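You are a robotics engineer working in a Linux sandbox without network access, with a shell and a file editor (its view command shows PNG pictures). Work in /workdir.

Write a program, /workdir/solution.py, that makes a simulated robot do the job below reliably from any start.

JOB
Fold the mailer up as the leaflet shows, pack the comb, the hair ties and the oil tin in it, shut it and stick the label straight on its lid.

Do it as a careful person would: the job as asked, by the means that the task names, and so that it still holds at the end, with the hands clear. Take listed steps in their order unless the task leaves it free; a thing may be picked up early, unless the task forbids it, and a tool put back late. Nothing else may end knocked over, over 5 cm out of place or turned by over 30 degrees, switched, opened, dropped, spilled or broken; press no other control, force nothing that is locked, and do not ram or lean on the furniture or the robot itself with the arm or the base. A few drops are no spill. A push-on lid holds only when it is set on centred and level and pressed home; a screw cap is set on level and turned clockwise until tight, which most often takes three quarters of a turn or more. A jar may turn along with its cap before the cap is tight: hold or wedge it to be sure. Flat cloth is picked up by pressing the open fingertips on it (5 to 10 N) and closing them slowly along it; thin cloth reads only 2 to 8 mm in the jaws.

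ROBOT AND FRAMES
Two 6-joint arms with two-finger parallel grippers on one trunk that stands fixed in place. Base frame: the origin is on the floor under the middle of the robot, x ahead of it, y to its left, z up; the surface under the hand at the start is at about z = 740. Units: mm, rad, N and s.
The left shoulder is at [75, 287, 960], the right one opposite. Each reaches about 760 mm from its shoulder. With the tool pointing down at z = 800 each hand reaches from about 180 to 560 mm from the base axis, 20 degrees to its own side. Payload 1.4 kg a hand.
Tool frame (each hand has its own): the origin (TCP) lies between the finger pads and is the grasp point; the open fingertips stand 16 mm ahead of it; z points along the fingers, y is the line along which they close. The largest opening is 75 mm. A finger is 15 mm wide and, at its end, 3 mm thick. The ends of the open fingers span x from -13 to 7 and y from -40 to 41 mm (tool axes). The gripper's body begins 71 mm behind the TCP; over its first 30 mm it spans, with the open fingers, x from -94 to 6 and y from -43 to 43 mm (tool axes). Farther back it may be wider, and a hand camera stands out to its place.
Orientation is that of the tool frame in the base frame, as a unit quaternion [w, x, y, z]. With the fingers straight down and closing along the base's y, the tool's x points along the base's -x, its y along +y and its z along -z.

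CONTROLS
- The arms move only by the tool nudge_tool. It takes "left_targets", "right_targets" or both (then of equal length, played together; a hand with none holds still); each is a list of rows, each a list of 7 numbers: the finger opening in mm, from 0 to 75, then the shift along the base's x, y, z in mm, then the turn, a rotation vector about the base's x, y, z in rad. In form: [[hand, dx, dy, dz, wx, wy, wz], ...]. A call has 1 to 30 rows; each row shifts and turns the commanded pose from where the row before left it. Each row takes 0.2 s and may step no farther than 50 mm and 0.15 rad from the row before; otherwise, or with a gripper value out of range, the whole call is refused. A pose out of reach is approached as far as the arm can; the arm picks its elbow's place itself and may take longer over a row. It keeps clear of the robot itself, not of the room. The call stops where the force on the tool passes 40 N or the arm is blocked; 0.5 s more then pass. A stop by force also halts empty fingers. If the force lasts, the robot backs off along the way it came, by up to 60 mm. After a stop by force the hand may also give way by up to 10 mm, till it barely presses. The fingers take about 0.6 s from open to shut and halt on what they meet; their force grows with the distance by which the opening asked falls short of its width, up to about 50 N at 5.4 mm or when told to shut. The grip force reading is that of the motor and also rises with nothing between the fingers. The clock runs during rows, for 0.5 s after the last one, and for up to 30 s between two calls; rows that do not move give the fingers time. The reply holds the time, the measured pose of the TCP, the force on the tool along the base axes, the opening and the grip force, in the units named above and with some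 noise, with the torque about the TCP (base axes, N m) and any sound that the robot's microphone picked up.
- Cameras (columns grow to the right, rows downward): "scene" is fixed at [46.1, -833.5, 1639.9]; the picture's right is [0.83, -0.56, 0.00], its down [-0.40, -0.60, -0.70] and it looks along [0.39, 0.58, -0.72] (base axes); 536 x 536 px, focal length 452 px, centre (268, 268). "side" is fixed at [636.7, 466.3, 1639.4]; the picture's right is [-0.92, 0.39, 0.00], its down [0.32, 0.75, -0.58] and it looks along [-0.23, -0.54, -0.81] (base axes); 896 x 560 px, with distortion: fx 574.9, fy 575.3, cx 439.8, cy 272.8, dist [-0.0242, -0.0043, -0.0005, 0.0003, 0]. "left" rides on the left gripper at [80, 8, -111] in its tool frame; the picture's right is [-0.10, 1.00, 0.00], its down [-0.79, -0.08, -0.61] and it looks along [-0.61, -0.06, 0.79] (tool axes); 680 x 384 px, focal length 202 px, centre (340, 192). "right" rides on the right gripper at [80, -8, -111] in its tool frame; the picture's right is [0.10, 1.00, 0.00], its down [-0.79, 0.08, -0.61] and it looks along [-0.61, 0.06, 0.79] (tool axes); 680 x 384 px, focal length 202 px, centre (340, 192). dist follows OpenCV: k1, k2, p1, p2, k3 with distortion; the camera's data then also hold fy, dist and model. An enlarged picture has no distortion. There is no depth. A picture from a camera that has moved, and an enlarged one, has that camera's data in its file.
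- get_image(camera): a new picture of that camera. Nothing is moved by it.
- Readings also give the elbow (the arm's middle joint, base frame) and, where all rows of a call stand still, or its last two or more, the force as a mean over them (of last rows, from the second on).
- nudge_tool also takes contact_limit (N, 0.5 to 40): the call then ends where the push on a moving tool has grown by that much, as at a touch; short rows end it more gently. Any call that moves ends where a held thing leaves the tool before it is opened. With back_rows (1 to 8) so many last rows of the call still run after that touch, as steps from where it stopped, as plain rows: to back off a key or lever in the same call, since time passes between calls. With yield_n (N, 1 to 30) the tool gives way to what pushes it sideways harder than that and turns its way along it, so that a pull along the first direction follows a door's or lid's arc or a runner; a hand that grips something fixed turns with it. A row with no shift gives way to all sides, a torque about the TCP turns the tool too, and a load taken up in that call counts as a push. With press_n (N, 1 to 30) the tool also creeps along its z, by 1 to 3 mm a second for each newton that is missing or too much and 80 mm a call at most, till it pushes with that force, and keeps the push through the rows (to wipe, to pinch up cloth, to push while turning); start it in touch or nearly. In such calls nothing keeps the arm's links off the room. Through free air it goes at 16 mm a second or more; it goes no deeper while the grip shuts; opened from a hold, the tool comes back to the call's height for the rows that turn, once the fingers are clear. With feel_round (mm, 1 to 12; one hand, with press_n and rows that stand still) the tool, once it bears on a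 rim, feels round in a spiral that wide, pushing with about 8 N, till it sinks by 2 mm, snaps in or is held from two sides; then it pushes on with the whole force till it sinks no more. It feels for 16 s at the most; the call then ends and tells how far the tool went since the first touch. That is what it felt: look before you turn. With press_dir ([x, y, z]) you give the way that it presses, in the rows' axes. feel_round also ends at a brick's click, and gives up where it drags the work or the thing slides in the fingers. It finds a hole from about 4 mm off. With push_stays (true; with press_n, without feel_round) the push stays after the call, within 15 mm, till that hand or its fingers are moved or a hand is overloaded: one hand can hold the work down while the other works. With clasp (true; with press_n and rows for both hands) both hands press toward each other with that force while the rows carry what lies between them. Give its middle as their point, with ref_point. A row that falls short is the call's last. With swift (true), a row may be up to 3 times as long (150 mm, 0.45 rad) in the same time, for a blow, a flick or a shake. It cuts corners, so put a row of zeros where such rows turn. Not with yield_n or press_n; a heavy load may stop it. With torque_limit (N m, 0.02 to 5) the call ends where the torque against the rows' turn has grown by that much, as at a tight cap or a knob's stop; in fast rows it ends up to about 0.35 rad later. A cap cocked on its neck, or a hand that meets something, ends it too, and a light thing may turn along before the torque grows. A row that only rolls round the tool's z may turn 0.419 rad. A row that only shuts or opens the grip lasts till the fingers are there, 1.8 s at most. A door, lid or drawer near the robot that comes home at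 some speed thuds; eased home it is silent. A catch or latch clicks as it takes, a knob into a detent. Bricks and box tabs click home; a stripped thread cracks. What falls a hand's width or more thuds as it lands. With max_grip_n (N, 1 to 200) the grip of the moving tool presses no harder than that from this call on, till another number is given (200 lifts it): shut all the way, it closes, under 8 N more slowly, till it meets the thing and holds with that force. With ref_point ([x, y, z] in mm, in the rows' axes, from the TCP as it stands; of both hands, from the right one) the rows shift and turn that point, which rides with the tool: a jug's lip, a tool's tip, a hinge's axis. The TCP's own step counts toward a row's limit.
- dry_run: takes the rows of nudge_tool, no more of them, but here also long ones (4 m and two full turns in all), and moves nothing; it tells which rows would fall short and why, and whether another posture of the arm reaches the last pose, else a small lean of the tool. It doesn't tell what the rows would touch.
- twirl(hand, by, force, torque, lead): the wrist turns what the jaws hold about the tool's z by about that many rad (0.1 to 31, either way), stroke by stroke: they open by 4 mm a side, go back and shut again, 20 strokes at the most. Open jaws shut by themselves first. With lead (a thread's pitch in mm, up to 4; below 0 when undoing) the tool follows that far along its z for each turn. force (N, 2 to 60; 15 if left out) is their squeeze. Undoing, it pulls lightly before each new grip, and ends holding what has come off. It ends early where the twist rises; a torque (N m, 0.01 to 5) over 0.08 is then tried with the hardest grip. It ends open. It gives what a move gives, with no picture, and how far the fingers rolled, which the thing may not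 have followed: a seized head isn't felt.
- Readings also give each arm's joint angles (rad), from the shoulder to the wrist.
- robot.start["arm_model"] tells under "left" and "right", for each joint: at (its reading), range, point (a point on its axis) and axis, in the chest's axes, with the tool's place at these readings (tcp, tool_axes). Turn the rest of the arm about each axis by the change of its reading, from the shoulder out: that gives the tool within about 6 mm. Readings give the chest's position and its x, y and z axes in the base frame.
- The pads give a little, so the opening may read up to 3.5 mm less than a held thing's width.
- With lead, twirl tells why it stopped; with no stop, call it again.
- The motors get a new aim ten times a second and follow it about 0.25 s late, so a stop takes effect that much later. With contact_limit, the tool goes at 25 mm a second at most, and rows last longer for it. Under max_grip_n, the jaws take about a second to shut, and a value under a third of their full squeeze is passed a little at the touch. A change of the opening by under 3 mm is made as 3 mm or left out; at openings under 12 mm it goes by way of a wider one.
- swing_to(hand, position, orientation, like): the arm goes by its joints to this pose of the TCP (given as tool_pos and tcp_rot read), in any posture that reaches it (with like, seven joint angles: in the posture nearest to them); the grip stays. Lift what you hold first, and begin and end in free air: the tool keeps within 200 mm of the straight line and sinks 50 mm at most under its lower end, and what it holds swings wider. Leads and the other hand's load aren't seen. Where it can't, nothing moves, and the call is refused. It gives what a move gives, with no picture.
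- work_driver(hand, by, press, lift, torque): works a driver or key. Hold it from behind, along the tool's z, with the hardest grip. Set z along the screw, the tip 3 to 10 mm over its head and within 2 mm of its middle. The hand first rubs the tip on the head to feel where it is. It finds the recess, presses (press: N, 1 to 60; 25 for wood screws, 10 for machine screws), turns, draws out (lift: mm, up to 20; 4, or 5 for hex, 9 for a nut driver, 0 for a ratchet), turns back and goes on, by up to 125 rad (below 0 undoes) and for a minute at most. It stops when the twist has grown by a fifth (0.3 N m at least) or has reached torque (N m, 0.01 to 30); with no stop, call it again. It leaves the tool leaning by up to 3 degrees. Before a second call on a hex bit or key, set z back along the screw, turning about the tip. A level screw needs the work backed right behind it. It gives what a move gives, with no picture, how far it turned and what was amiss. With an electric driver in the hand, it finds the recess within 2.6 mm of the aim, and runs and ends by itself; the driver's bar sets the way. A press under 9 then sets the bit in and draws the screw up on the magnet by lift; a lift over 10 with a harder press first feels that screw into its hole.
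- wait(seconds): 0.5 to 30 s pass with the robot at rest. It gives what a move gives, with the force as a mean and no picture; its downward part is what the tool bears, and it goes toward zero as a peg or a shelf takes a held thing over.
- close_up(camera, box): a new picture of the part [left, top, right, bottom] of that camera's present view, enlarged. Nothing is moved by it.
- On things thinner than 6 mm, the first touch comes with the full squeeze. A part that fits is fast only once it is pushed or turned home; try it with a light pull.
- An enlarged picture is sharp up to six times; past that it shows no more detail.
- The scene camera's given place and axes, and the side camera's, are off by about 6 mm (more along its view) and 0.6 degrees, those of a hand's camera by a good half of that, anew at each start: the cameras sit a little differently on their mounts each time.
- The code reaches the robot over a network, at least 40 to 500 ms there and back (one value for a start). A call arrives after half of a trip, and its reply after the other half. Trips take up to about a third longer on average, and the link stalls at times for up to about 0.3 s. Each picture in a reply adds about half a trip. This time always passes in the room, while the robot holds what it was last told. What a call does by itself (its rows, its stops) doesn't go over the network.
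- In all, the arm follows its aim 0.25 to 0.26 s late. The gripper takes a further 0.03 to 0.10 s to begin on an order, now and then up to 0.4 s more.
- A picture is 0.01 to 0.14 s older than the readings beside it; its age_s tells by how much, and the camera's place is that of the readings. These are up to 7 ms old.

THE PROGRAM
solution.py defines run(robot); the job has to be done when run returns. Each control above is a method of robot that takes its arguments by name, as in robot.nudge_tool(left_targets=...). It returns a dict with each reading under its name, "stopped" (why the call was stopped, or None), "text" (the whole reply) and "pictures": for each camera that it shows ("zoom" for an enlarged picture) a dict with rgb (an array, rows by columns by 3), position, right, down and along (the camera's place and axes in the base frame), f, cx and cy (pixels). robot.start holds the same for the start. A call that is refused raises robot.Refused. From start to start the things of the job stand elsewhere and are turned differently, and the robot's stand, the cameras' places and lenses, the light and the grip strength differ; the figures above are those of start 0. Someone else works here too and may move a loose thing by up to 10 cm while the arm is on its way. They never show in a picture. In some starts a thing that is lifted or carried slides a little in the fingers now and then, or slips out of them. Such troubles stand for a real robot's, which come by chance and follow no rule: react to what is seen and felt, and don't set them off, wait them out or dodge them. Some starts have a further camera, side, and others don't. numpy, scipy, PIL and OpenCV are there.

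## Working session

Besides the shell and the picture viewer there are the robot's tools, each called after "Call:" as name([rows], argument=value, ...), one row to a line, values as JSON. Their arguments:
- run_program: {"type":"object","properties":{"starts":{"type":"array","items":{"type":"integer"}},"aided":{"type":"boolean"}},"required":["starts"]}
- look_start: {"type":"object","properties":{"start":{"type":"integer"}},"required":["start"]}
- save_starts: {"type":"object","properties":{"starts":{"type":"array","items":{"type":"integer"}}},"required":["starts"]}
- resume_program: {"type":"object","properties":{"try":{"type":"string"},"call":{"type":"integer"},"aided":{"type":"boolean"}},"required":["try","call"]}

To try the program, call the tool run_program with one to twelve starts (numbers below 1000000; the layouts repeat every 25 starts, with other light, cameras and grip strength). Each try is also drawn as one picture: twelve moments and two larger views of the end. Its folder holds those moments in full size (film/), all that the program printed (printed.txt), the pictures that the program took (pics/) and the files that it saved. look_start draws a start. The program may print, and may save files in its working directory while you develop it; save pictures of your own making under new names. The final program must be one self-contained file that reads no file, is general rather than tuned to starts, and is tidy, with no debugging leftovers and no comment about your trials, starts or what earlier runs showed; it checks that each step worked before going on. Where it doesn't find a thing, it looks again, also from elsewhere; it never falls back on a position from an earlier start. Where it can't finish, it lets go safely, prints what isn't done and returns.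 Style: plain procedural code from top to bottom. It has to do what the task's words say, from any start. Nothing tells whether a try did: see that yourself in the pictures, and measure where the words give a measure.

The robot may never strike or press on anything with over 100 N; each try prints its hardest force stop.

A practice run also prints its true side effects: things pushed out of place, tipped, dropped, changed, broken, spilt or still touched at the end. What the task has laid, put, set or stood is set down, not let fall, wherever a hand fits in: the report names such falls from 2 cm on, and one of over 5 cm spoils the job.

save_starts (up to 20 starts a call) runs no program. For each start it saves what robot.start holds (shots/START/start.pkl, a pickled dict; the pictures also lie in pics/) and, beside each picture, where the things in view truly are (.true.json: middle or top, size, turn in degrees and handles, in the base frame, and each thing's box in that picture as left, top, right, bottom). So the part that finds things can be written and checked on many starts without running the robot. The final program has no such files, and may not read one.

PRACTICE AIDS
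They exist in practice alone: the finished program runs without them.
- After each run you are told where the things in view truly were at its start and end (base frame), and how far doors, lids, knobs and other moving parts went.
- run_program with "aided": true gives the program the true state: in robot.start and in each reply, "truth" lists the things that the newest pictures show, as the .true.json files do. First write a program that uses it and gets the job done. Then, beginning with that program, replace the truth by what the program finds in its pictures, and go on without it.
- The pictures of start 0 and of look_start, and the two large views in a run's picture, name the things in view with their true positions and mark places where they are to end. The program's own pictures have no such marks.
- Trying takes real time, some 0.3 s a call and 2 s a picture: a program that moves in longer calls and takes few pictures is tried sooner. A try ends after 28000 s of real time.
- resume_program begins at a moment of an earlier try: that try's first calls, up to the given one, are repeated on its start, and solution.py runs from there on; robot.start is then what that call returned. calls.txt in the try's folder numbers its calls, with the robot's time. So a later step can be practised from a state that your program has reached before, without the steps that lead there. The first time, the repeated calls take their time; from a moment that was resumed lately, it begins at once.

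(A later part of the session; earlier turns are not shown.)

```bash
cd /workdir; cat dev/s1.py dev/s2.py
```

```text
REST={'left':way(T(Rz(-20)@DOWN,(300,330,960))),'right':way(T(Rz(20)@DOWN,(280,-300,960)))}
def slide(B1,pl,pr,N=5,cams=(120,240),az=90):
    B=S['B']; P=dict(left=pl,right=pr)
    def at(B,h,z,F=(0,0,0)): s=SIDE[h]; return hand(WORLD,pt(B,(*P[h],z))-(0,0,TABLE),lean(az*s,15),toward(cams[s>0]),0,push=F)
    def drag(h,t):
        Ba,Bb=mix(B,B1,t-0.05,np.zeros(3)),mix(B,B1,t,np.zeros(3))
        return at(Bb,h,3,0.7*N*unit(pt(Bb,(*P[h],0))-pt(Ba,(*P[h],0)))-(0,0,N))
    swing(**{h:at(B,h,90) for h in HANDS})
    move(12,2,**{h:[at(B,h,6),at(B,h,3,(0,0,-N))] for h in HANDS})
    move(8,3,**{h:[drag(h,t) for t in np.linspace(0,1,6)] for h in HANDS})
    S['B']=B1
    move(15,0,**{h:[at(B1,h,4),at(B1,h,100)] for h in HANDS})
    S['B']=truthB(); say(S['B'][:3,3],TRUTH['mailer']['yaw'])
def anchor(h,F,p,z,x,w=0,force=15):
    g=hand(F,(*p,3),z,x,w); swing(**{h:shifted(g,(0,0,80))})
    move(15,0,**{h:shifted(g,(0,0,7))}); move(3,1,**{h:[g,dict(g,push=A(0,0,-force))]}); rep('anchor',h)
def look(tag=''):
    S['B']=truthB(); S['bends']=true_bends(); return S['B']
def lever(h,F,edge,out,x,top,N=12,G=13):
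    """One finger bears on the card, the other takes the edge by friction, and the hand rolls about the first."""
    f=-toward(out); p=A(edge)+67*f[:2]
    def at(l,w=75,push=N): return hand(F,(*(p-f[:2]*(75-max(w,60))/2),3),lean(out,l),toward(x),w,finger=f,push=(0,0,-push))
    g=at(-5.5,75,0)
    swing(**{h:shifted(g,(0,0,50))}); move(12,2,**{h:shifted(g,(0,0,11))}); trim(h)
    move(3,0,**{h:[g,at(-5.5),at(-4.5)]})
    move(3,4,dict(max_grip_n=G),**{h:[dict(at(-4.5),w=w) for w in range(72,44,-3)]}); w=S['r'][h+'_width']; rep('shut',h)
    move(1,1,dict(max_grip_n=G),**{h:dict(at(1,w),w=0)}); w=S['r'][h+'_width']; rep('slow',h)
    if w>40: move(5,1,dict(max_grip_n=G),**{h:dict(at(top,w),w=0)})
    held=S['r'][h+'_width']>40
    if held: hold(7)
    rep('rolled',h); w=min(75,S['r'][h+'_width']+8); grip(h,w,200,0)
    move(8,0,**{h:[way(mix(aim(h),g['G'],0.15,g['pivot']),w,pivot=g['pivot']),shifted(g,(0,0,50),w=75)]}); rep('up',h)
    return held
CREASE=0.021
def hinge(name):
    """The crease's length, and its place and outward direction on the flat blank."""
    _,at,out,poly=PANELS[name]; along=poly@A(out[1],-out[0]); return np.ptp(along),A(at),A(out)
def against(B,name,bends,p,angle,z,x,rest=0,w=0,finger=None):
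    """The waypoint that holds a panel at this angle, with the tips on its outer face at p."""
    length,at,out=hinge(name); F=panel_frame(name,{**bends,name:angle})
    force=CREASE*length*np.clip(angle-rest,0,0.4*angle+8.4)/((A(p)-at)@out)
    return hand(B,pt(F,(*p,-2.5)),z,x,w,finger,F[:3,2]*force)
def sprung(angle): return 0.59*angle
def hold(seconds): take(S['robot'].wait(seconds=seconds))
def overbend(h,B,name,p,plan,cam,rest,top,press=0,secs=8):
    plan=A(plan)
    def at(a,rest,extra=0):
        az,tilt=(np.interp(a,plan[:,0],plan[:,i]) for i in (1,2))
        g=against(B,name,{},p,a,lean(az,tilt),toward(az+cam),rest)
        return dict(g,push=g['push']-A(0,0,extra+0.5*np.linalg.norm(g['push'])*np.clip((a-60)/30,0,1)))
    move(6,1,**{h:[at(a,rest) for a in np.linspace(plan[0,0],top,9)]}); rep('top',h)
    if press: move(6,2,**{h:at(top+4,rest,press)}); rep('press',h)
    hold(secs); rep('held',h)
    rest=sprung(top)
    move(10,1,**{h:[at(a,rest) for a in np.linspace(top,rest-15,7)[1:]]}); rep('back',h)
def tpose(n):
    t=TRUTH[n]; return S['off']@T(Rz(t['yaw']),(*t['centre'][:2],740))
def carry(n,width,to,tilt,yaw):
    h='left'
    for _ in range(2):
        F=tpose(n); az=0 if F[0,0]>0 else 180
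        if n=='oil tin': F=T(Rz(-10),F[:3,3]); az=0
        g=hand(F,(0,0,5),lean(az,tilt),toward(az+180),75)
        swing(left=shifted(g,(0,0,90)))
    move(12,3,left=g); grip(h,0,15,6); rep('got',h)
    rise(70,20,h); p=hand(T(Rz(yaw),(*to,740)),(0,0,4),lean(0,tilt),toward(180),0)
    move(left=shifted(p,(0,0,70))); move(10,2,left=p); grip(h,75); rise(90,25,h)
def lift_off(*hands,by=70):
    move(8,0,**{h:way(T(None,(0,0,4))@aim(h)) for h in hands}); rise(by,20,*hands)
def station(x,y,yaw): return T(Rz(yaw),(x,y,TABLE))
def between(B0,B1,t): return mix(B0,B1,np.clip(t,0,1),np.zeros(3))
def raise_front():
    for i in range(3):
        if lever('left',look(),(0,-124),-90,180,46): break
    anchor('left',look(),(50,40),lean(-50,30),toward(180),0,18); B=look()
    def f(p): return hand(B,p,lean(85,30),toward(-5),0)
    def g(a,rest=24): return against(B,'front',{},(78,-116),a,lean(85,30+a/9),toward(-5),rest)
    swing(right=f((78,-129,70))); move(10,1,right=[f((78,-129,18)),f((78,-117,18))]); rep('under','right')
    for a in (40,60,80,100): move(6,1,right=[g(a-10),g(a)]); rep('push %d'%a,'right')
    hold(4); move(10,0,right=[g(a,60) for a in (80,60,45)]+[f((78,-125,35)),f((85,-125,100))]); lift_off('left'); swing(right=REST['right']); rep('off','right')
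    mark('A2')
    finish_front()
def finish_front():
    h='left'; B=look(); B1=station(340,70,-42); B2=station(365,50,-55)
    def p(B,a,w=0,r=40,down=0): g=hand(B@panel_frame('front',{'front':a}),(25,-59-r,1.5),(0,1,0),(-1,0,0),w); return dict(g,push=A(0,0,-down))
    swing(left=p(B,60,50,105)); move(10,2,left=p(B,60,50)); rep('round',h); grip(h,0,200,3); rep('pinch',h)
    S['B']=B1
    move(8,1,left=[p(between(B,B1,(a-60)/50),a,down=max(0,a-90)/12) for a in (75,90,105,120,135)]); rep('135',h)
    move(5,2,left=p(B1,146,down=7)); rep('146',h); hold(7); rep('held',h)
    S['B']=B2
    move(8,2,left=[p(B1,135,down=3),p(B1,115,down=1),p(B1,90),p(B2,88)]); rep('back',h)
    grip(h,40,200,1); move(15,0,left=p(B2,88,40,110)); rep('off',h)
def wall(F,w=0,down=0,up=0):
    """Holds the front wall near the end that is away from the work."""
    return shifted(hand(F@T(None,(0,-59,0))@T(Rx(2)),(-58,0,42),lean(0,22),toward(180),w),(0,0,up),push=A(0,0,-down))
def take_wall(h):
    F=mirror(look(),-SIDE[h]); swing(**{OTHER[h]:REST[OTHER[h]]}); swing(**{h:wall(F,44,up=60)}); move(12,2,**{h:wall(F,44)}); grip(h,0,200,2); rep('wall',h)
def leave_wall(h):
    move(8,0,**{h:way(aim(h))}); grip(h,36,200,1); move(15,0,**{h:way(aim(h)@T(None,(0,0,-50)))})
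def drag(h,B1,down=0):
    B=look(); move(12,2,**{h:[wall(mirror(between(B,B1,t),-SIDE[h]),up=1) for t in (0.25,0.5,0.75,1)]}); S['B']=B1
    if down: move(8,2,**{h:wall(mirror(B1,-SIDE[h]),down=down)})
    rep('dragged',h)
def tipped(F,angle,edge): return F@T(None,(-edge,0,0))@T(Ry(-angle))@T(None,(edge,0,0))
def raise_back():
    h='left'; take_wall('right'); drag('right',station(345,55,-52)); F=mirror(look(),-1); U=tipped(F,8,150)
    def pinch(F,th,phi,tw,w=0,out=0): return hand(F@panel_frame(('wing',1),{'back':th,('wing',1):phi}),(120+out,193,1.5),Rz(tw)@A(-1,0,0),Rz(tw)@A(0,-1,0),w)
    move(8,1,right=wall(U)); rep('tipped','right')
    g=hand(U,(122,193,4),lean(180,73),toward(-90),40)
    swing(left=shifted(g,F[:3,0]*50+(0,0,60))); move(12,2,left=[shifted(g,F[:3,0]*45+(0,0,8)),g]); rep('round',h); grip(h,0,15,3); rep('pinch',h)
    move(8,1,right=wall(F),left=pinch(F,8,22,0)); rep('down',h); leave_wall('right')
    anchor('right',look(),(-58,20),lean(152,36),toward(-5),0,22); F=mirror(look(),-1)
    def pull(th,phi,tw,rest=0):
        g=pinch(F,th,phi,tw); M=F@panel_frame('back',{'back':th})
        return dict(g,push=M[:3,2]*np.clip((th-rest)*0.06,0,2.6),pivot=pt(np.linalg.inv(g['G'])@M,(120,124,1.5)))
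    for k in ((30,16,0),(45,10,7),(60,5,15),(75,0,22),(90,-2,28)): move(8,1,left=pull(*k)); rep('pull %d'%k[0],h)
    hold(5); rep('raised',h)
    move(8,1,left=[pull(70,2,20,50),pull(50,6,10,50)]); grip(h,30,200,1); move(10,1,left=pinch(F,50,6,10,30,60)); rep('let go',h); lift_off('right',by=90)
    need('back wall',30,70); mark('B2')
    finish_back()
def finish_back():
    h='left'
    anchor('right',look(),(199,-8),lean(0,0),toward(-90),58,25); B=look()
    move(15,0,left=[hand(B,p,lean(az,t),toward(az-90),0) for p,az,t in (((-190,150,60),-10,65),((-170,140,24),-10,62))])
    move(10,1,left=[hand(B,p,lean(az,t),toward(az-90)-(0,0,dip),0) for p,az,t,dip in (((-110,130,24),-25,62,.2),((-50,118,28),-38,65,.45),((20,104,32),-47,66,.45))]); rep('under',h)
    plan=A((45,-47,66,.45),(60,-48,64,.3),(75,-50,60,.1),(90,-50,55,0),(110,-45,45,0),(130,-45,35,0),(150,-45,25,0))
    def g(a,rest=44,down=0):
        az,tilt,dip=(np.interp(a,plan[:,0],plan[:,i]) for i in (1,2,3))
        g=against(B,'back',{},(20,116),a,lean(az,tilt),toward(az-90)-(0,0,dip),rest)
        return dict(g,push=g['push']-A(0,0,down+np.interp(a,(60,90,120),(0,1.2,0))))
    for a in (60,80,100,120,139): move(6,1,left=[g(a-10),g(a,down=max(0,a-110)/12)]); rep('push %d'%a,h)
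    move(6,2,left=g(143,down=12)); rep('press',h); z0=pt(here(h),TIP)[2]
    for down in np.arange(14,22,0.7):
        move(6,2,left=g(143,down=down)); rep('press %d'%down,h)
        if z0-pt(here(h),TIP)[2]>5.3: break
    move(6,1,left=g(148,down=5)); rep('ease',h); hold(5); rep('held',h); hold(7); rep('held',h)
    move(10,1,left=[g(a,88) for a in (135,120,100,85,70)]); rep('back',h)
    move(15,0,left=hand(B,(-150,140,60),lean(-25,60),toward(-115),0)); rise(120,30,h); lift_off('right'); rep('done',h)
    look(); swing(**REST); need('back wall',82,95); need('front wall',80,95)
WALLS={'front':88,'back':86}
EARS={'back':(42,22,((-22,192,64,-60),(5,192,64,-63),(25,190,63,-70),(45,187,62,-70),(65,180,62,-60),(85,170,62,-45),(105,160,56,-30),(125,150,50,-30),(145,140,50,-42))),
      'back2':(42,22,((-22,190,62,-48),(5,190,62,-48),(25,182,57,-48),(45,172,52,-46),(65,162,50,-45),(85,160,50,-32),(105,160,50,-30),(125,150,50,-30),(145,150,55,-30))),
      'front':(40,34,((-30,160,40,-15),(10,162,42,-13),(45,170,45,-7),(80,180,45,0),(115,185,45,4),(150,190,42,7)))}
def slant(az,tilt,roll):
    """Pointing direction and camera side: at no roll the camera hangs under the hand."""
    z=lean(az,tilt); return z,rot(z*np.radians(roll))@lean(az,tilt-90)
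def fold_ear(h,n):
    F=mirror(look(),SIDE[h]); r,u,plan=EARS[n+'2' if n=='back' and h=='left' else n]; plan=A(plan)
    def f(a,rest=0,out=0,up=0):
        g=against(F,(n+' ear',1),WALLS,(95+r+out,(59+u)*(1 if n=='back' else -1)),a,*slant(*(np.interp(a,plan[:,0],plan[:,i]) for i in (1,2,3))),rest)
        return shifted(g,(0,0,up),push=g['push'])
    def lift(a): return np.interp(a,(-10,40,90,130),(0,6,4,-3)) if n=='back' else 0
    a0=plan[0,0]
    swing(**{h:f(a0-6,out=28)}); move(12,1,**{h:f(a0)}); rep('at',h)
    for a in (25,45,65,90,120,141): move(7,1,**{h:[f(b,up=lift(b)) for b in (a-12,a)]}); rep('%s %d'%(n,a),h)
    hold(7); rep('held',h)
    move(7,1,**{h:[f(a,88,up=z if n=='back' else 0) for a,z in ((130,-8),(110,-13),(92,-13))]}); rep('down',h)
    move(10,0,**{h:[f(72,88,up=-8),shifted(f(72,88),F[:3,0]*25+(0,0,10))]}); S['bends'][n+' ear',SIDE[h]]=88; rep('off',h)
CURL=((8,8,50,12),(20,25,50,12),(35,45,42,12),(50,60,25,25),(65,70,5,60),(78,85,0,75),(86,105,0,75),(88,122,0,66))
def roll_side(h,first):
    o=OTHER[h]; F=mirror(look(),SIDE[h]); R=Rx(27)
    def f(a,b,t,w):
        bends={('outer',1):a,('top',1):b/2,('inner',1):b/2}; M=panel_frame(('inner',1),bends)
        return hand(F,pt(M,(218,-26,-2)),R@lean(180,t),R@toward(-90),w,(-1,0,1),M[:3,2]*min(2.5,b/50))
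    move(8,1,**{o:wall(tipped(F,8.5,100))}); rep('tipped',o)
    g=f(*CURL[0]); swing(**{h:shifted(g,F[:3,0]*35+(0,0,40))}); move(12,2,**{h:[shifted(g,F[:3,0]*30),g]}); rep('under',h)
    move(8,1,**{o:wall(F,down=12)}); rep('down',h); F=mirror(look(),SIDE[h])
    for k in CURL[1:]: move(6,1,**{h:f(*k)}); rep('curl %d %d'%k[:2],h)
    need(('left' if h=='left' else 'right')+' outer wall',80,95); mark('L'+h[0]); lock_side(h,first)
def lock_side(h,first):
    o=OTHER[h]; F=mirror(S['B'],SIDE[h]); R=Rx(24)
    def lid(y): return hand(F,(-116,y,135),lean(0,25),toward(-90))
    def f(w,z,down=4): return hand(F,(100,-20,z),R@lean(0,0),R@toward(-90),w,(1,0,0),(0,0,-down))
    if first: leave_wall(o); look(); swing(**{o:lid(125)}); move(8,1,**{o:[lid(70),lid(55)]}); rep('nudged',o)
    F=mirror(look(),SIDE[h]); move(5,1,**{h:f(45,48,0)}); rep('a',h)
    for w,z in ((32,48),(29,41),(26,34),(23,28),(20,23),(17,19),(14,15),(14,9)): move(2,1,**{h:f(w,z)}); rep('w%d z%d'%(w,z),h)
    for _ in range(2): grip(h,0,200,3); rep('squeezed',h); grip(h,14,200,2); rep('eased',h)
    move(3,1,**{h:f(14,14,0)}); grip(h,30,200,2); rep('open',h); rise(75,15,h); S['bends'].update({(n,SIDE[h]):90 for n in ('outer','top','inner')})
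    press_side(h)
    if first: move(10,0,**{o:lid(110)})
    else: leave_wall(o)
def press_side(h):
    F=mirror(look(),SIDE[h])
    def top(z,f=0): return hand(F,(91,-20,z),Rx(18)@lean(180,35),toward(-70),0,push=(0,0,-f))
    move(15,0,**{h:top(95)}); move(8,2,**{h:top(76)}); move(3,2,**{h:[top(70,1),top(68,17)]}); rep('pressed',h); hold(2)
    move(8,1,**{h:[top(70),top(110)]}); rep('off',h)
def clear_wing(h):
    F=mirror(look(),SIDE[h])
    def f(y,x=135): return hand(F,(x,y,138),lean(125,55),toward(-60),0)
    swing(**{h:f(20,150)}); move(8,2,**{h:[f(45),f(76)]}); S['all']=1; rep('wing back',h); hold(5); rep('held',h)
    move(8,1,**{h:[f(45),f(30,160)]}); rep('off',h); hold(3); rep('later',h); S['all']=0
GOODS={'comb':(40,(0,3),0),'hair ties':(48,(30,-13),5),'oil tin':(52,(-42,-14),6)}
def pick(n):
    h='left'; F=tpose(n); radial=np.degrees(np.arctan2(F[1,3]-300,F[0,3]-60))
    if n=='oil tin': F=T(Rz(radial+40),F[:3,3])
    elif F[:3,0]@toward(radial)<0: F=F@T(Rz(180))
    g=hand(F,(2,0,7),lean(0,24),toward(180),75)
    swing(left=shifted(g,(0,0,80))); move(12,3,left=g); trim(h); grip(h,0,15,6); rep('got '+n,h); rise(70,20,h)
def pack(n):
    h='left'; width,(x,y),roll=GOODS[n]; pick(n); B=look()
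    def at(y,z,roll,w=None,push=0): return dict(hand(B,(x+2,y,z),Rx(-roll)@lean(0,24),toward(180),push=(0,0,-push)),w=w)
    swing(left=at(-5,130,0)); move(12,1,left=[at(-5,80,0),at(y,40,roll)]); move(5,2,left=[at(y,12,roll),at(y,10,roll,push=2)]); rep('set',h)
    grip(h,width+7,200,2); rep('open',h); move(6,1,left=at(y,32,roll))
    if n=='comb':
        move(8,3,left=at(-26,32,8,0)); move(6,1,left=at(-26,11,8)); move(5,2,left=[at(-16,11,4),at(17,11,-10)]); rep('pushed',h); move(8,0,left=at(5,25,-5))
    move(15,0,left=[at(-5,80,0),at(-5,130,0)]); t=np.linalg.inv(look())@tpose(n); say(n,t[:2,3],np.degrees(np.arctan2(t[1,0],t[0,0])),TRUTH[n]['centre'])
UP={'front':90,'back':90,'lid':-1}
def crease(h,name,p,z,x,top,seconds):
    """Pinches a panel and bends it about its crease."""
    F=mirror(look(),SIDE[h])
    def f(a,w=0,out=0): return hand(F@panel_frame(name,{**UP,name:a}),A(*p,1.5)-unit(z)*out,z,x,w)
    swing(**{h:f(0,44,55)}); move(10,2,**{h:f(0,44)}); grip(h,0,200,2); rep('pinch',h)
    move(9,2,**{h:[f(a) for a in np.linspace(0,top,8)[1:]]}); rep('bent',h); hold(seconds); rep('held',h)
    move(12,1,**{h:[f(a) for a in np.linspace(top,0.58*top,4)[1:]]}); grip(h,30,200,1); move(14,0,**{h:f(0.58*top,30,55)}); rep('off',h)
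def fold_wing(h):
    name='wing',1; crease(h,name,(125,193),(-.87,-.5,0),(0,-1,0),100,5); F=mirror(look(),SIDE[h])
    def f(a,w,out=0,force=0):
        M=panel_frame(name,{**UP,name:a})
        return hand(F,pt(M,(131,188,-1))+(out,0,0),lean(180,68),toward(0),w,(0,-1,0),M[:3,2]*force)
    swing(**{h:f(55,60,45)}); move(10,1,**{h:f(55,60,8)}); rep('at',h)
    for a,w,force in ((70,60,1),(90,60,2),(110,58,2.5),(130,50,2.5),(145,38,2)): move(6,1,**{h:f(a,w,0,force)}); rep('sweep %d'%a,h)
    move(3,3,**{h:f(162,22,0,1)}); rep('flat',h); hold(7); rep('held',h)
    move(8,1,**{h:[f(150,40),f(125,54),f(100,60),f(85,60,10),f(85,60,50)]}); S['bends']['wing',SIDE[h]]=95; rep('off',h)
def strip(F,z,force=0,out=0): return hand(F,(91+out,-14,z),Rx(35)@lean(180,33),toward(-90),0,push=(0,0,-force))
def pin(o):
    F=mirror(look(),SIDE[o])
    swing(**{o:strip(F,110,0,10)}); move(8,2,**{o:strip(F,76)}); move(3,2,**{o:[strip(F,70,1),strip(F,68,22)]}); rep('anchor',o)
def shut(h):
    o=OTHER[h]; F=mirror(look(),SIDE[h])
    def f(lid,flap,b,a,over,off,force,down=0):
        bends={**UP,'lid':lid,'flap':flap}; L=panel_frame('lid',bends); M=panel_frame('flap',bends)
        rear=pt(L,(5,238.6-a,-over)); front=pt(M,(5,238.6+b,-off)); y=unit(rear-front)
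        return hand(F,front,np.cross(y,(1,0,0))*.8-(.6,0,0),(1,0,0),min(75,np.linalg.norm(rear-front)),-y,M[:3,2]*force-(0,0,down))
    swing(**{h:shifted(f(0,52,38,10,22,8,0),(0,0,40))}); move(10,1,**{h:f(0,52,38,10,22,4,0)}); rep('at',h)
    for k in ((15,64,38,15,16,0,1.2),(26,80,38,22,12,0,2.8),(34,98,38,28,8,0,4.2),(38,113,38,30,6,0,5)): move(4,2,**{h:f(*k)}); rep('shut %d %d'%k[:2],h)
    hold(4)
    for k in ((52,114,38,30,3,0,4.6),(63,114,38,30,0,0,4.6),(72,112,38,30,-2,0,4.4)): move(4,2,**{h:f(*k)}); rep('shut %d %d'%k[:2],h)
    mark('in')
    for k in ((76,102,30,30,0,14,0,1),(82,95,30,30,0,30,0,2)): move(4,2,**{h:f(*k)}); rep('shut %d %d'%k[:2],h)
    G=mirror(S['B'],SIDE[o]); move(8,0,**{o:[strip(G,70),strip(G,110,0,30)]})
    move(4,2,**{h:[f(90,90,30,30,0,34,0,3),f(90,90,30,30,0,34,0,12)]}); rep('home',h); hold(8); rep('held',h)
    lift_off(h); rep('off',h); hold(8); rep('later',h)
```

```bash
cd /workdir; cat dev/vis.py dev/cal.py dev/goods.py
```

```text
def cam_T(p): return T(A([p['right'],p['down'],p['along']]).T,p['position'])
def project(shot,P):
    """Pixels and depths of points."""
    C=shot['C']; d=(P-C[:3,3])@C[:3,:3]
    return shot['centre']+shot['f']*d[...,:2]/np.maximum(d[...,2:],1e-3),d[...,2]
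def rays(shot,uv):
    d=(uv-shot['centre'])/shot['f']
    return np.concatenate([d,np.ones_like(d[...,:1])],-1)@shot['C'][:3,:3].T
def on_level(shot,uv,z):
    """Where the rays of these pixels meet the level z."""
    d=rays(shot,uv); o=shot['C'][:3,3]
    return o+d*(z-o[2])/np.minimum(d[...,2:],-1e-3)
def sample(image,uv):
    uv=(uv-0.5).astype('f4')
    return cv2.remap(image,uv[...,0],uv[...,1],cv2.INTER_LINEAR)
def disc(radius): return cv2.getStructuringElement(cv2.MORPH_ELLIPSE,(2*int(radius)+1,)*2)
def develop(p,C,slack,balls=()):
    """Sorts a picture's pixels by hue into card (1), table (-1) and other things.
    Slack is how far the camera may be off, and the balls stand for the arms."""
    rgb=cv2.GaussianBlur(p['rgb'].astype('f4'),(0,0),0.6); red,green,blue=cv2.split(rgb); warm,yellow=red-green,green-blue
    wood=(warm>0.14*red+2)&(yellow>0.65*warm)&(yellow<1.6*warm)&(red<235)
    ratio=float(np.median(yellow[wood]/warm[wood])) if wood.sum()>3000 else 1.
    burnt=np.clip((red-232)/16,0,1); burnt*=cv2.GaussianBlur(burnt,(0,0),4)>0.33
    warm=np.maximum(warm,0.23*green*burnt)
    pink=0.66*ratio*warm-yellow; tint=np.minimum(pink,warm-0.07*red)/(red+30)
    wood=(pink<0)&(warm>0.08*red)&(yellow<2.2*ratio*warm)
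    shot=dict(lens(p,C),rgb=rgb,slack=slack,pink=pink,tint=tint)
    hidden=cv2.morphologyEx(((tint<0)&~wood).astype('u1'),cv2.MORPH_OPEN,disc(2+2.3*p['f']/max(C[2,3]-TABLE,120)))
    arms=covered(shot,balls)
    return dict(shot,arms=arms,clear=1-(cv2.dilate(hidden,disc(3))|arms).astype('f4'),kind=((tint>0)-(wood&(hidden==0)).astype('f4'))*(1-arms))
def lens(p,C): return dict(f=p['f'],centre=A(p['cx'],p['cy']),size=A(p['rgb'].shape[1::-1]),C=C)
def covered(shot,balls):
    """The part of the picture that these balls hide."""
    mask=np.zeros(shot['size'][::-1].astype(int),'u1')
    for *middle,radius in balls:
        uv,depth=project(shot,A(middle))
        if depth>radius+15: cv2.circle(mask,tuple(uv.astype(int)),int(shot['f']*radius/depth),1,-1)
    return mask
def first_hit(frames,eye,P):
    """How far along the rays from the eye to these points, as a share, the nearest card lies."""
    o=np.einsum('ki,kij->kj',eye-frames[:,:3,3],frames[:,:3,:3])[:,None]; d=(P-eye)@frames[:,:3,:3]
    t=(1.5-o[...,2])/(d[...,2]+1e-9)
    hit=(panel_at(o[...,:2]+t[...,None]*d[...,:2])==np.arange(len(frames))[:,None])&(t>0)
    return np.where(hit,t,np.inf).min(0)
def contour(shot,frames,only=slice(None)):
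    """Where the picture should show the card's colour end: points, their panels, pixels and outward directions."""
    eye=shot['C'][:3,3]; panel,cut=RIM_PANEL[only],RIM_CUT[only]; M=frames[panel]
    P=np.einsum('nij,nj->ni',M[:,:3,:2],RIM[only])+M[:,:3,3]+1.5*M[:,:3,2]; out=np.einsum('nij,nj->ni',M[:,:3,:2],RIM_OUT[only])
    far=np.linalg.norm(P-eye,axis=1); view=(P-eye)/far[:,None]; facing=(view*M[:,:3,2]).sum(1)
    face=-np.sign(facing)[:,None]*M[:,:3,2]; along=np.cross(face,out); across=np.cross(along,view)
    across*=(np.sign((across*out).sum(1))/np.linalg.norm(across,axis=1))[:,None]
    P=P+1.5*np.where(cut[:,None],face,across); pixel=far/shot['f']; aside=across*(2*pixel+1.5)[:,None]
    band=cut&(-3*(face*across).sum(1)>1.5*pixel)&(first_hit(frames,eye,P-3*face+out)>1-1/far)
    inside,beyond=np.isfinite(first_hit(frames,eye,P-aside)),np.isfinite(first_hit(frames,eye,P+aside-3*face*band[:,None]))
    shown=first_hit(frames,eye,P+out*band[:,None])>1-3/far
    near,back=shown&inside&(band|~beyond),shown&band&beyond
    P=np.vstack([P[near],(P-3*face)[back]]); across=np.vstack([across[near],-across[back]]); along=np.vstack([along[near],along[back]])
    uv,depth=project(shot,P); normal=(project(shot,P+along)[0]-uv)[:,::-1]*(1,-1)
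    normal*=(np.sign(((project(shot,P+across)[0]-uv)*normal).sum(1))/(np.linalg.norm(normal,axis=1)+1e-9))[:,None]
    use=(depth>30)&(uv>4).all(1)&(uv<shot['size']-4).all(1)
    return P[use],np.r_[panel[near],panel[back]][use],uv[use],normal[use]
def edge_match(shot,uv,normal,width):
    """How well the card's colour ends within so many pixels of these places, from -1 to 1."""
    inner,outer=uv-normal*width,uv+normal*width; kind=shot['kind']
    return np.minimum(sample(kind,inner),-sample(kind,outer)*0.7+0.3*sample(shot['clear'],outer))
def find_edges(shot,uv,normal,reach):
    """How far out along the normals the card's colour ends, and whether it does so within reach."""
    s=np.arange(-reach-4,reach+4.1,0.5); line=uv[:,None]+normal[:,None]*s[:,None]; side=normal[:,None,::-1]*(1,-1)
    tint,pink=(sum(sample(shot[k],line+side*j) for j in (-1.5,0,1.5))/3 for k in ('tint','pink'))
    inner=np.minimum(tint[:,:-16],tint[:,3:-13]); drop=1-np.minimum(tint[:,10:-6],tint[:,12:-4])/np.maximum(inner,1e-3)
    slope=tint[:,:-2]-tint[:,2:]; steepest=(slope[:,7:-7]>=slope[:,6:-8])&(slope[:,7:-7]>slope[:,8:-6])
    drop=np.where((inner>0.006)&(drop>0.62)&steepest&(sample(shot['clear'],line[:,8:-8])>0.5),np.minimum(drop,1.2),0)
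    k=(drop/(1+(s[8:-8]/reach)**2)).argmax(1); i=np.arange(len(k))[:,None]; j=k[:,None]+np.arange(3,13)
    fall=np.maximum(pink[i,j]-pink[i,j+1],0)**2; sharp=fall.sum(1)>(0.014*sample(shot['rgb'],uv[None])[0,:,0])**2
    return (fall*(s[j]+0.25)).sum(1)/(fall.sum(1)+1e-9),(drop.max(1)>0)&sharp
def nudged(B,x,y,yaw): return T(Rz(yaw)@B[:3,:3],B[:3,3]+(x,y,0))
def search_place(shots,B,bends,reach,turn):
    """The best place for the mailer on a grid so many mm and degrees round B."""
    step=max(4,reach/9); frames=panel_frames(B,bends); seen=[contour(shot,frames) for shot in shots]; best=-np.inf,B
    xy=np.mgrid[-reach:reach+1:step,-reach:reach+1:step].reshape(2,-1).T; shift=np.c_[xy,0*xy[:,0]]
    for yaw in np.linspace(-turn,turn,2*int(turn*2/step)+3):
        score=-4*(np.linalg.norm(xy,axis=1)/reach)**2-4*(yaw/turn)**2
        for shot,(P,_,_,normal) in zip(shots,seen):
            if len(P)<4: continue
            uv,depth=project(shot,((P[::2]-B[:3,3])@Rz(yaw).T+B[:3,3])+shift[:,None])
            score=score+edge_match(shot,uv,normal[::2],(0.8*step*shot['f']/np.maximum(depth,30))[...,None]).sum(1)
        if score.max()>best[0]: best=score.max(),nudged(B,*xy[score.argmax()],yaw)
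    return best[1]
def agreement(shots,B,bends,name):
    """Edge points of this panel and those beyond it that the pictures bear out, less those that they gainsay."""
    frames=panel_frames(B,bends); moved=A([hangs_on(n,name) for n in NAMES])[RIM_PANEL]>0; score=0
    for shot in shots:
        _,_,uv,normal=contour(shot,frames,moved)
        if not len(uv): continue
        off,found=find_edges(shot,uv,normal,5)
        score+=(found/(1+(off/4)**2)).sum()-0.35*(~found*sample(shot['clear'],uv[None])[0]).sum()
    return score
def search_bend(shots,B,bends,name,spread):
    step={'back':1.2,'lid':1.8}.get(name,4); turns=np.arange(-int(2.5*spread/step),int(2.5*spread/step)+1)*step; now=bends.get(name,0)
    return now+max(turns,key=lambda turn:agreement(shots,B,{**bends,name:now+turn},name)-(turn/spread)**2)
def refine(shots,B,bends,spread,prior,reaches=(8,5,3,3)):
    """Fits the mailer's place, its bends and the cameras to the edges. Prior holds what was expected of place and bends."""
    names=list(spread); count=3+len(names); moved=A([[hangs_on(n,m) for m in names] for n in NAMES]).reshape(len(NAMES),-1)
    sigma=np.r_[spread_of(prior),list(spread.values()),np.ravel([[*np.repeat(shot['slack'],3),0.4] for shot in shots])]
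    x=np.zeros(len(sigma)); x[3:count]=[bends.get(n,0)-prior['bends'].get(n,0) for n in names]; shots=[dict(shot) for shot in shots]; bends=dict(bends)
    x[:3]=*(B[:2,3]-prior['B'][:2,3]),heading(prior['B'][:3,:3].T@B[:3,0]); degree=np.pi/180
    for reach in reaches:
        frames=panel_frames(B,bends); rows=[np.zeros((0,len(x)))]; offs=[[]]; panels=[[]]; shown=0
        creases=[(pt(frames[NAMES.index(n)],(*PANELS[n][1],1.5)),frames[NAMES.index(n)][:3,:2]@(A(PANELS[n][2])[::-1]*(1,-1))) for n in names]
        for i,shot in enumerate(shots):
            P,panel,uv,normal=contour(shot,frames)
            if not len(P): continue
            off,found=find_edges(shot,uv,normal,reach); shown+=(found|(sample(shot['clear'],uv[None])[0]>0.5)).sum()
            P,panel,uv,normal,off=P[found],panel[found],uv[found],normal[found],off[found]; C=shot['C']
            g=np.c_[normal*shot['f'],-(normal*(uv-shot['centre'])).sum(1)]@C[:3,:3].T/project(shot,P)[1][:,None]
            D=np.zeros((len(P),len(x))); D[:,:2]=g[:,:2]; D[:,2]=np.cross(P-B[:3,3],g)[:,2]*degree
            for k,(o,axis) in enumerate(creases): D[:,3+k]=np.cross(P-o,g)@axis*degree*moved[panel,k]
            D[:,count+7*i:count+7*i+7]=np.c_[-g,np.cross(g,P-C[:3,3])*degree,np.ones(len(P))]
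            rows.append(D); offs.append(off-x[count+7*i+6]); panels.append(panel)
        D,off=np.vstack(rows),np.concatenate(offs); dx=np.zeros(len(x))
        for width in (reach,reach/2,reach/4,reach/4):
            weight=0.5/(1+((off-D@dx)/width)**2)**2; H=(D.T*weight)@D+np.diag(sigma**-2)
            dx=np.linalg.solve(H,D.T@(weight*off)-x/sigma**2)
        x+=dx; B=nudged(B,*dx[:3]); bends.update({n:bends.get(n,0)+d for n,d in zip(names,dx[3:])})
        for shot,d in zip(shots,dx[count:].reshape(-1,7)): shot['C']=T(rot(d[3:6]*degree)@shot['C'][:3,:3],shot['C'][:3,3]+d[:3])
    good=np.abs(off-D@dx)<1.3; cover=np.linalg.inv(H); doubt=np.sqrt(np.diag(cover))
    return dict(B=B,bends=bends,shots=shots,cover=cover,doubt=dict(zip(names,doubt[3:])),blur=np.hypot(np.hypot(*doubt[:2]),1.7*doubt[2]),count=good.sum(),share=good.sum()/max(shown,1),panels=np.concatenate(panels)[good])
def spread_of(prior): return prior['reach'],prior['reach'],prior['reach']/2
def heading(v): return np.degrees(np.arctan2(v[1],v[0]))
def top_view(shots,key,z,step=4):
    """What the pictures show on the level z, summed on a grid over the table; and the grid's points."""
    grid=np.dstack(np.meshgrid(np.arange(-100,1100,step),np.arange(-700,800,step),z)); total=0
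    for shot in shots:
        uv,depth=project(shot,grid); total=total+sample(shot[key],uv)*(depth>30)
    return total.astype('f4'),grid
def search_blank(shots):
    """Where the flat blank lies, anywhere on the table."""
    view,grid=top_view(shots,'kind',TABLE+3); view=np.clip(view,-1,1); best=-np.inf,None
    patch=np.dstack(np.mgrid[-280:281:4,-280:281:4][::-1])
    for yaw in range(0,360,4):
        inside=(panel_at(patch@Rz(yaw)[:2,:2]+(0,70))>=0).astype('u1')
        _,score,_,(col,row)=cv2.minMaxLoc(cv2.matchTemplate(view,2*inside.astype('f4')-cv2.dilate(inside,disc(6)),cv2.TM_CCORR))
        if score>best[0]: best=score,T(Rz(yaw),(*grid[row+70,col+70,:2],TABLE))@T(None,(0,-70,0))
    return best[1]
def locate(shots,prior,spread):
    """Finds the mailer near where it is expected. Spread tells by how many degrees the named panels may be off."""
    B=search_place(shots,prior['B'],prior['bends'],max(2*prior['reach'],12),max(prior['reach']*0.6,4)); bends=dict(prior['bends'])
    spread={**{n:3. if n in bends else 1. for n in NAMES[1:]},**spread}
    for name in NAMES[1:]:
        if spread[name]>3 or name=='back' and bends.get(name,0)>20: bends[name]=search_bend(shots,B,bends,name,spread[name])
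    return refine(shots,B,bends,spread,prior)
def seen_q(h,p):
    """The joint angles at which a hand's picture was taken."""
    a=ARM[h]
    return ik(a,cam_T(p)@np.linalg.inv(a['cam']),a['q'],0,-0.1)[0]-PLAY*a['lead']
def sight_blank(shot,B):
    """The camera's pose over the flat blank and that pose's covariance, or None."""
    found=search_place([shot],B,{},45,8); shot=dict(shot,C=B@np.linalg.inv(found)@shot['C'])
    fit=refine([shot],B,{},{},dict(B=B,bends={},reach=1e-3),(14,9,5,3,3))
    say('sight',fit['count'],round(fit['share'],2)) #dbg
    if fit['count']>50 and fit['share']>0.6: return fit['shots'][0]['C'],fit['cover'][3:9,3:9]
def calibrate(views,B):
    """Fits the arms' errors to their cameras' views of the blank. Gives the blank's place."""
    prior=np.r_[[2.5]*6,5,5,5,.7,.7,.7,3,3,3,.35,.35,.35]; play=np.diag([.5,.5,.5,.15,.15,.15])**2
    weights=[np.linalg.cholesky(np.linalg.inv(cover+play)).T for _,_,_,cover in views]
    def misses(x):
        shift=nudged(B,*x[:3])@np.linalg.inv(B); cal=dict(left=x[3:21],right=x[21:]); out=[x[:3]/20,x[3:]/np.r_[prior,prior]]
        for (h,q,C,_),W in zip(views,weights):
            a,b=true_fk(h,q,cal[h])@mount(h,cal[h]),shift@C
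            out.append(W@np.r_[a[:3,3]-b[:3,3],np.degrees(rvec(a[:3,:3]@b[:3,:3].T))])
        return np.concatenate(out)
    fit=least_squares(misses,np.r_[0,0,0,ARM['left']['cal'],ARM['right']['cal']],loss='soft_l1',f_scale=2,x_scale=np.r_[5,5,1,prior,prior],ftol=1e-4); x=fit.x
    ARM['left']['cal'],ARM['right']['cal']=x[3:21],x[21:]
    say('cal',x[:3],x[3:21],x[21:],np.sqrt((fit.fun[39:].reshape(-1,6)**2).mean(1))) #dbg
    S['calcov']=np.linalg.inv(fit.jac.T@fit.jac) #dbg
    return nudged(B,*x[:3])
SIZES={'comb':(125,40,16),'hair ties':(75,48,16),'oil tin':(52,52,18),'label':(80,60,75)}
def colour_masks(shot,name):
    """The pixels that have this thing's colour, by looser and stricter measures."""
    red,green,blue=cv2.split(shot['rgb']); table=shot['kind']<0
    if name=='comb': return [(2*green-red-blue>level*(green+30))&(red>0.9*green) for level in (0.14,0.21,0.28)]
    if name=='hair ties': return [green-red>level*(green+30) for level in (0.08,0.2)]
    pale=(blue>0.62*red)&(green>0.89*red); dull=np.median(blue[table]) if table.any() else 80
    return [pale&(blue>min(level*dull,top)) for level,top in ((1.4,150),(1.8,185),(2.3,215),(2.9,240))]
def blobs(shot,name):
    """Patches of this thing's colour: how badly each fits its size, and its frame on the table."""
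    length,width,height=SIZES[name]; boxy=name in ('comb','hair ties'); z=TABLE+(height/2 if boxy else height); found=[]
    outlines=[]
    for mask in colour_masks(shot,name):
        mask=cv2.morphologyEx(mask.astype('u1'),cv2.MORPH_CLOSE,disc(1))
        cv2.fillPoly(mask,cv2.findContours(mask,cv2.RETR_EXTERNAL,cv2.CHAIN_APPROX_SIMPLE)[0],1)
        mask=cv2.morphologyEx(mask,cv2.MORPH_OPEN,disc(0 if boxy else 1+2.5*shot['f']/max(shot['C'][2,3]-z,100)))
        outlines+=cv2.findContours(mask,cv2.RETR_EXTERNAL,cv2.CHAIN_APPROX_NONE)[0]
    for outline in outlines:
        if len(outline)<25: continue
        uv=cv2.convexHull(outline)[:,0]+0.5; hull=on_level(shot,uv,z)[:,:2].astype('f4')
        (x,y),(a,b),yaw=cv2.minAreaRect(hull); F=station(x,y,yaw if a>b else yaw+90); eye=pt(np.linalg.inv(F),shot['C'][:3,3])
        if not (150<x<950 and abs(y)<750) or (uv<2).any() or (uv>shot['size']-2).any(): continue
        sides=np.abs(eye[:2])/eye[2]*height*boxy; area=(length*width+length*sides[1]+width*sides[0])*(np.pi/4 if name=='oil tin' else 1)
        misfit=abs(max(a,b)-length-sides[0])+abs(min(a,b)-width-sides[1])+25*abs(cv2.contourArea(hull)/area-1)
        found.append((misfit+0.7*np.linalg.norm(eye)/shot['f'],F))
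    return found
def spot(shots,name):
    """The frame of one of the goods or of the label, or None. The label's y points into the feeder."""
    best=14,None
    for shot in shots:
        for misfit,F in blobs(shot,name):
            if name=='label':
                ends=sample(shot['rgb'],project(shot,pt(F,[[(s*x,y,75) for x in (55,70,85) for y in (-20,0,20)] for s in (0.2,1,-1)]))[0])[...,0]
                white,ahead,behind=np.median(ends,1); F=F@T(Rz(-90 if ahead<behind else 90)); misfit+=99*(min(ahead,behind)>0.6*white)
            elif name=='oil tin':
                ring=pt(F,[toward(a)*45+(0,0,9) for a in range(0,360,20)]); misfit+=10*(sample(shot['kind'],project(shot,ring)[0][None])==0).mean()
            if misfit<best[0]: best=misfit,F
    S['misfit']=best[0] #dbg
    return best[1]
```

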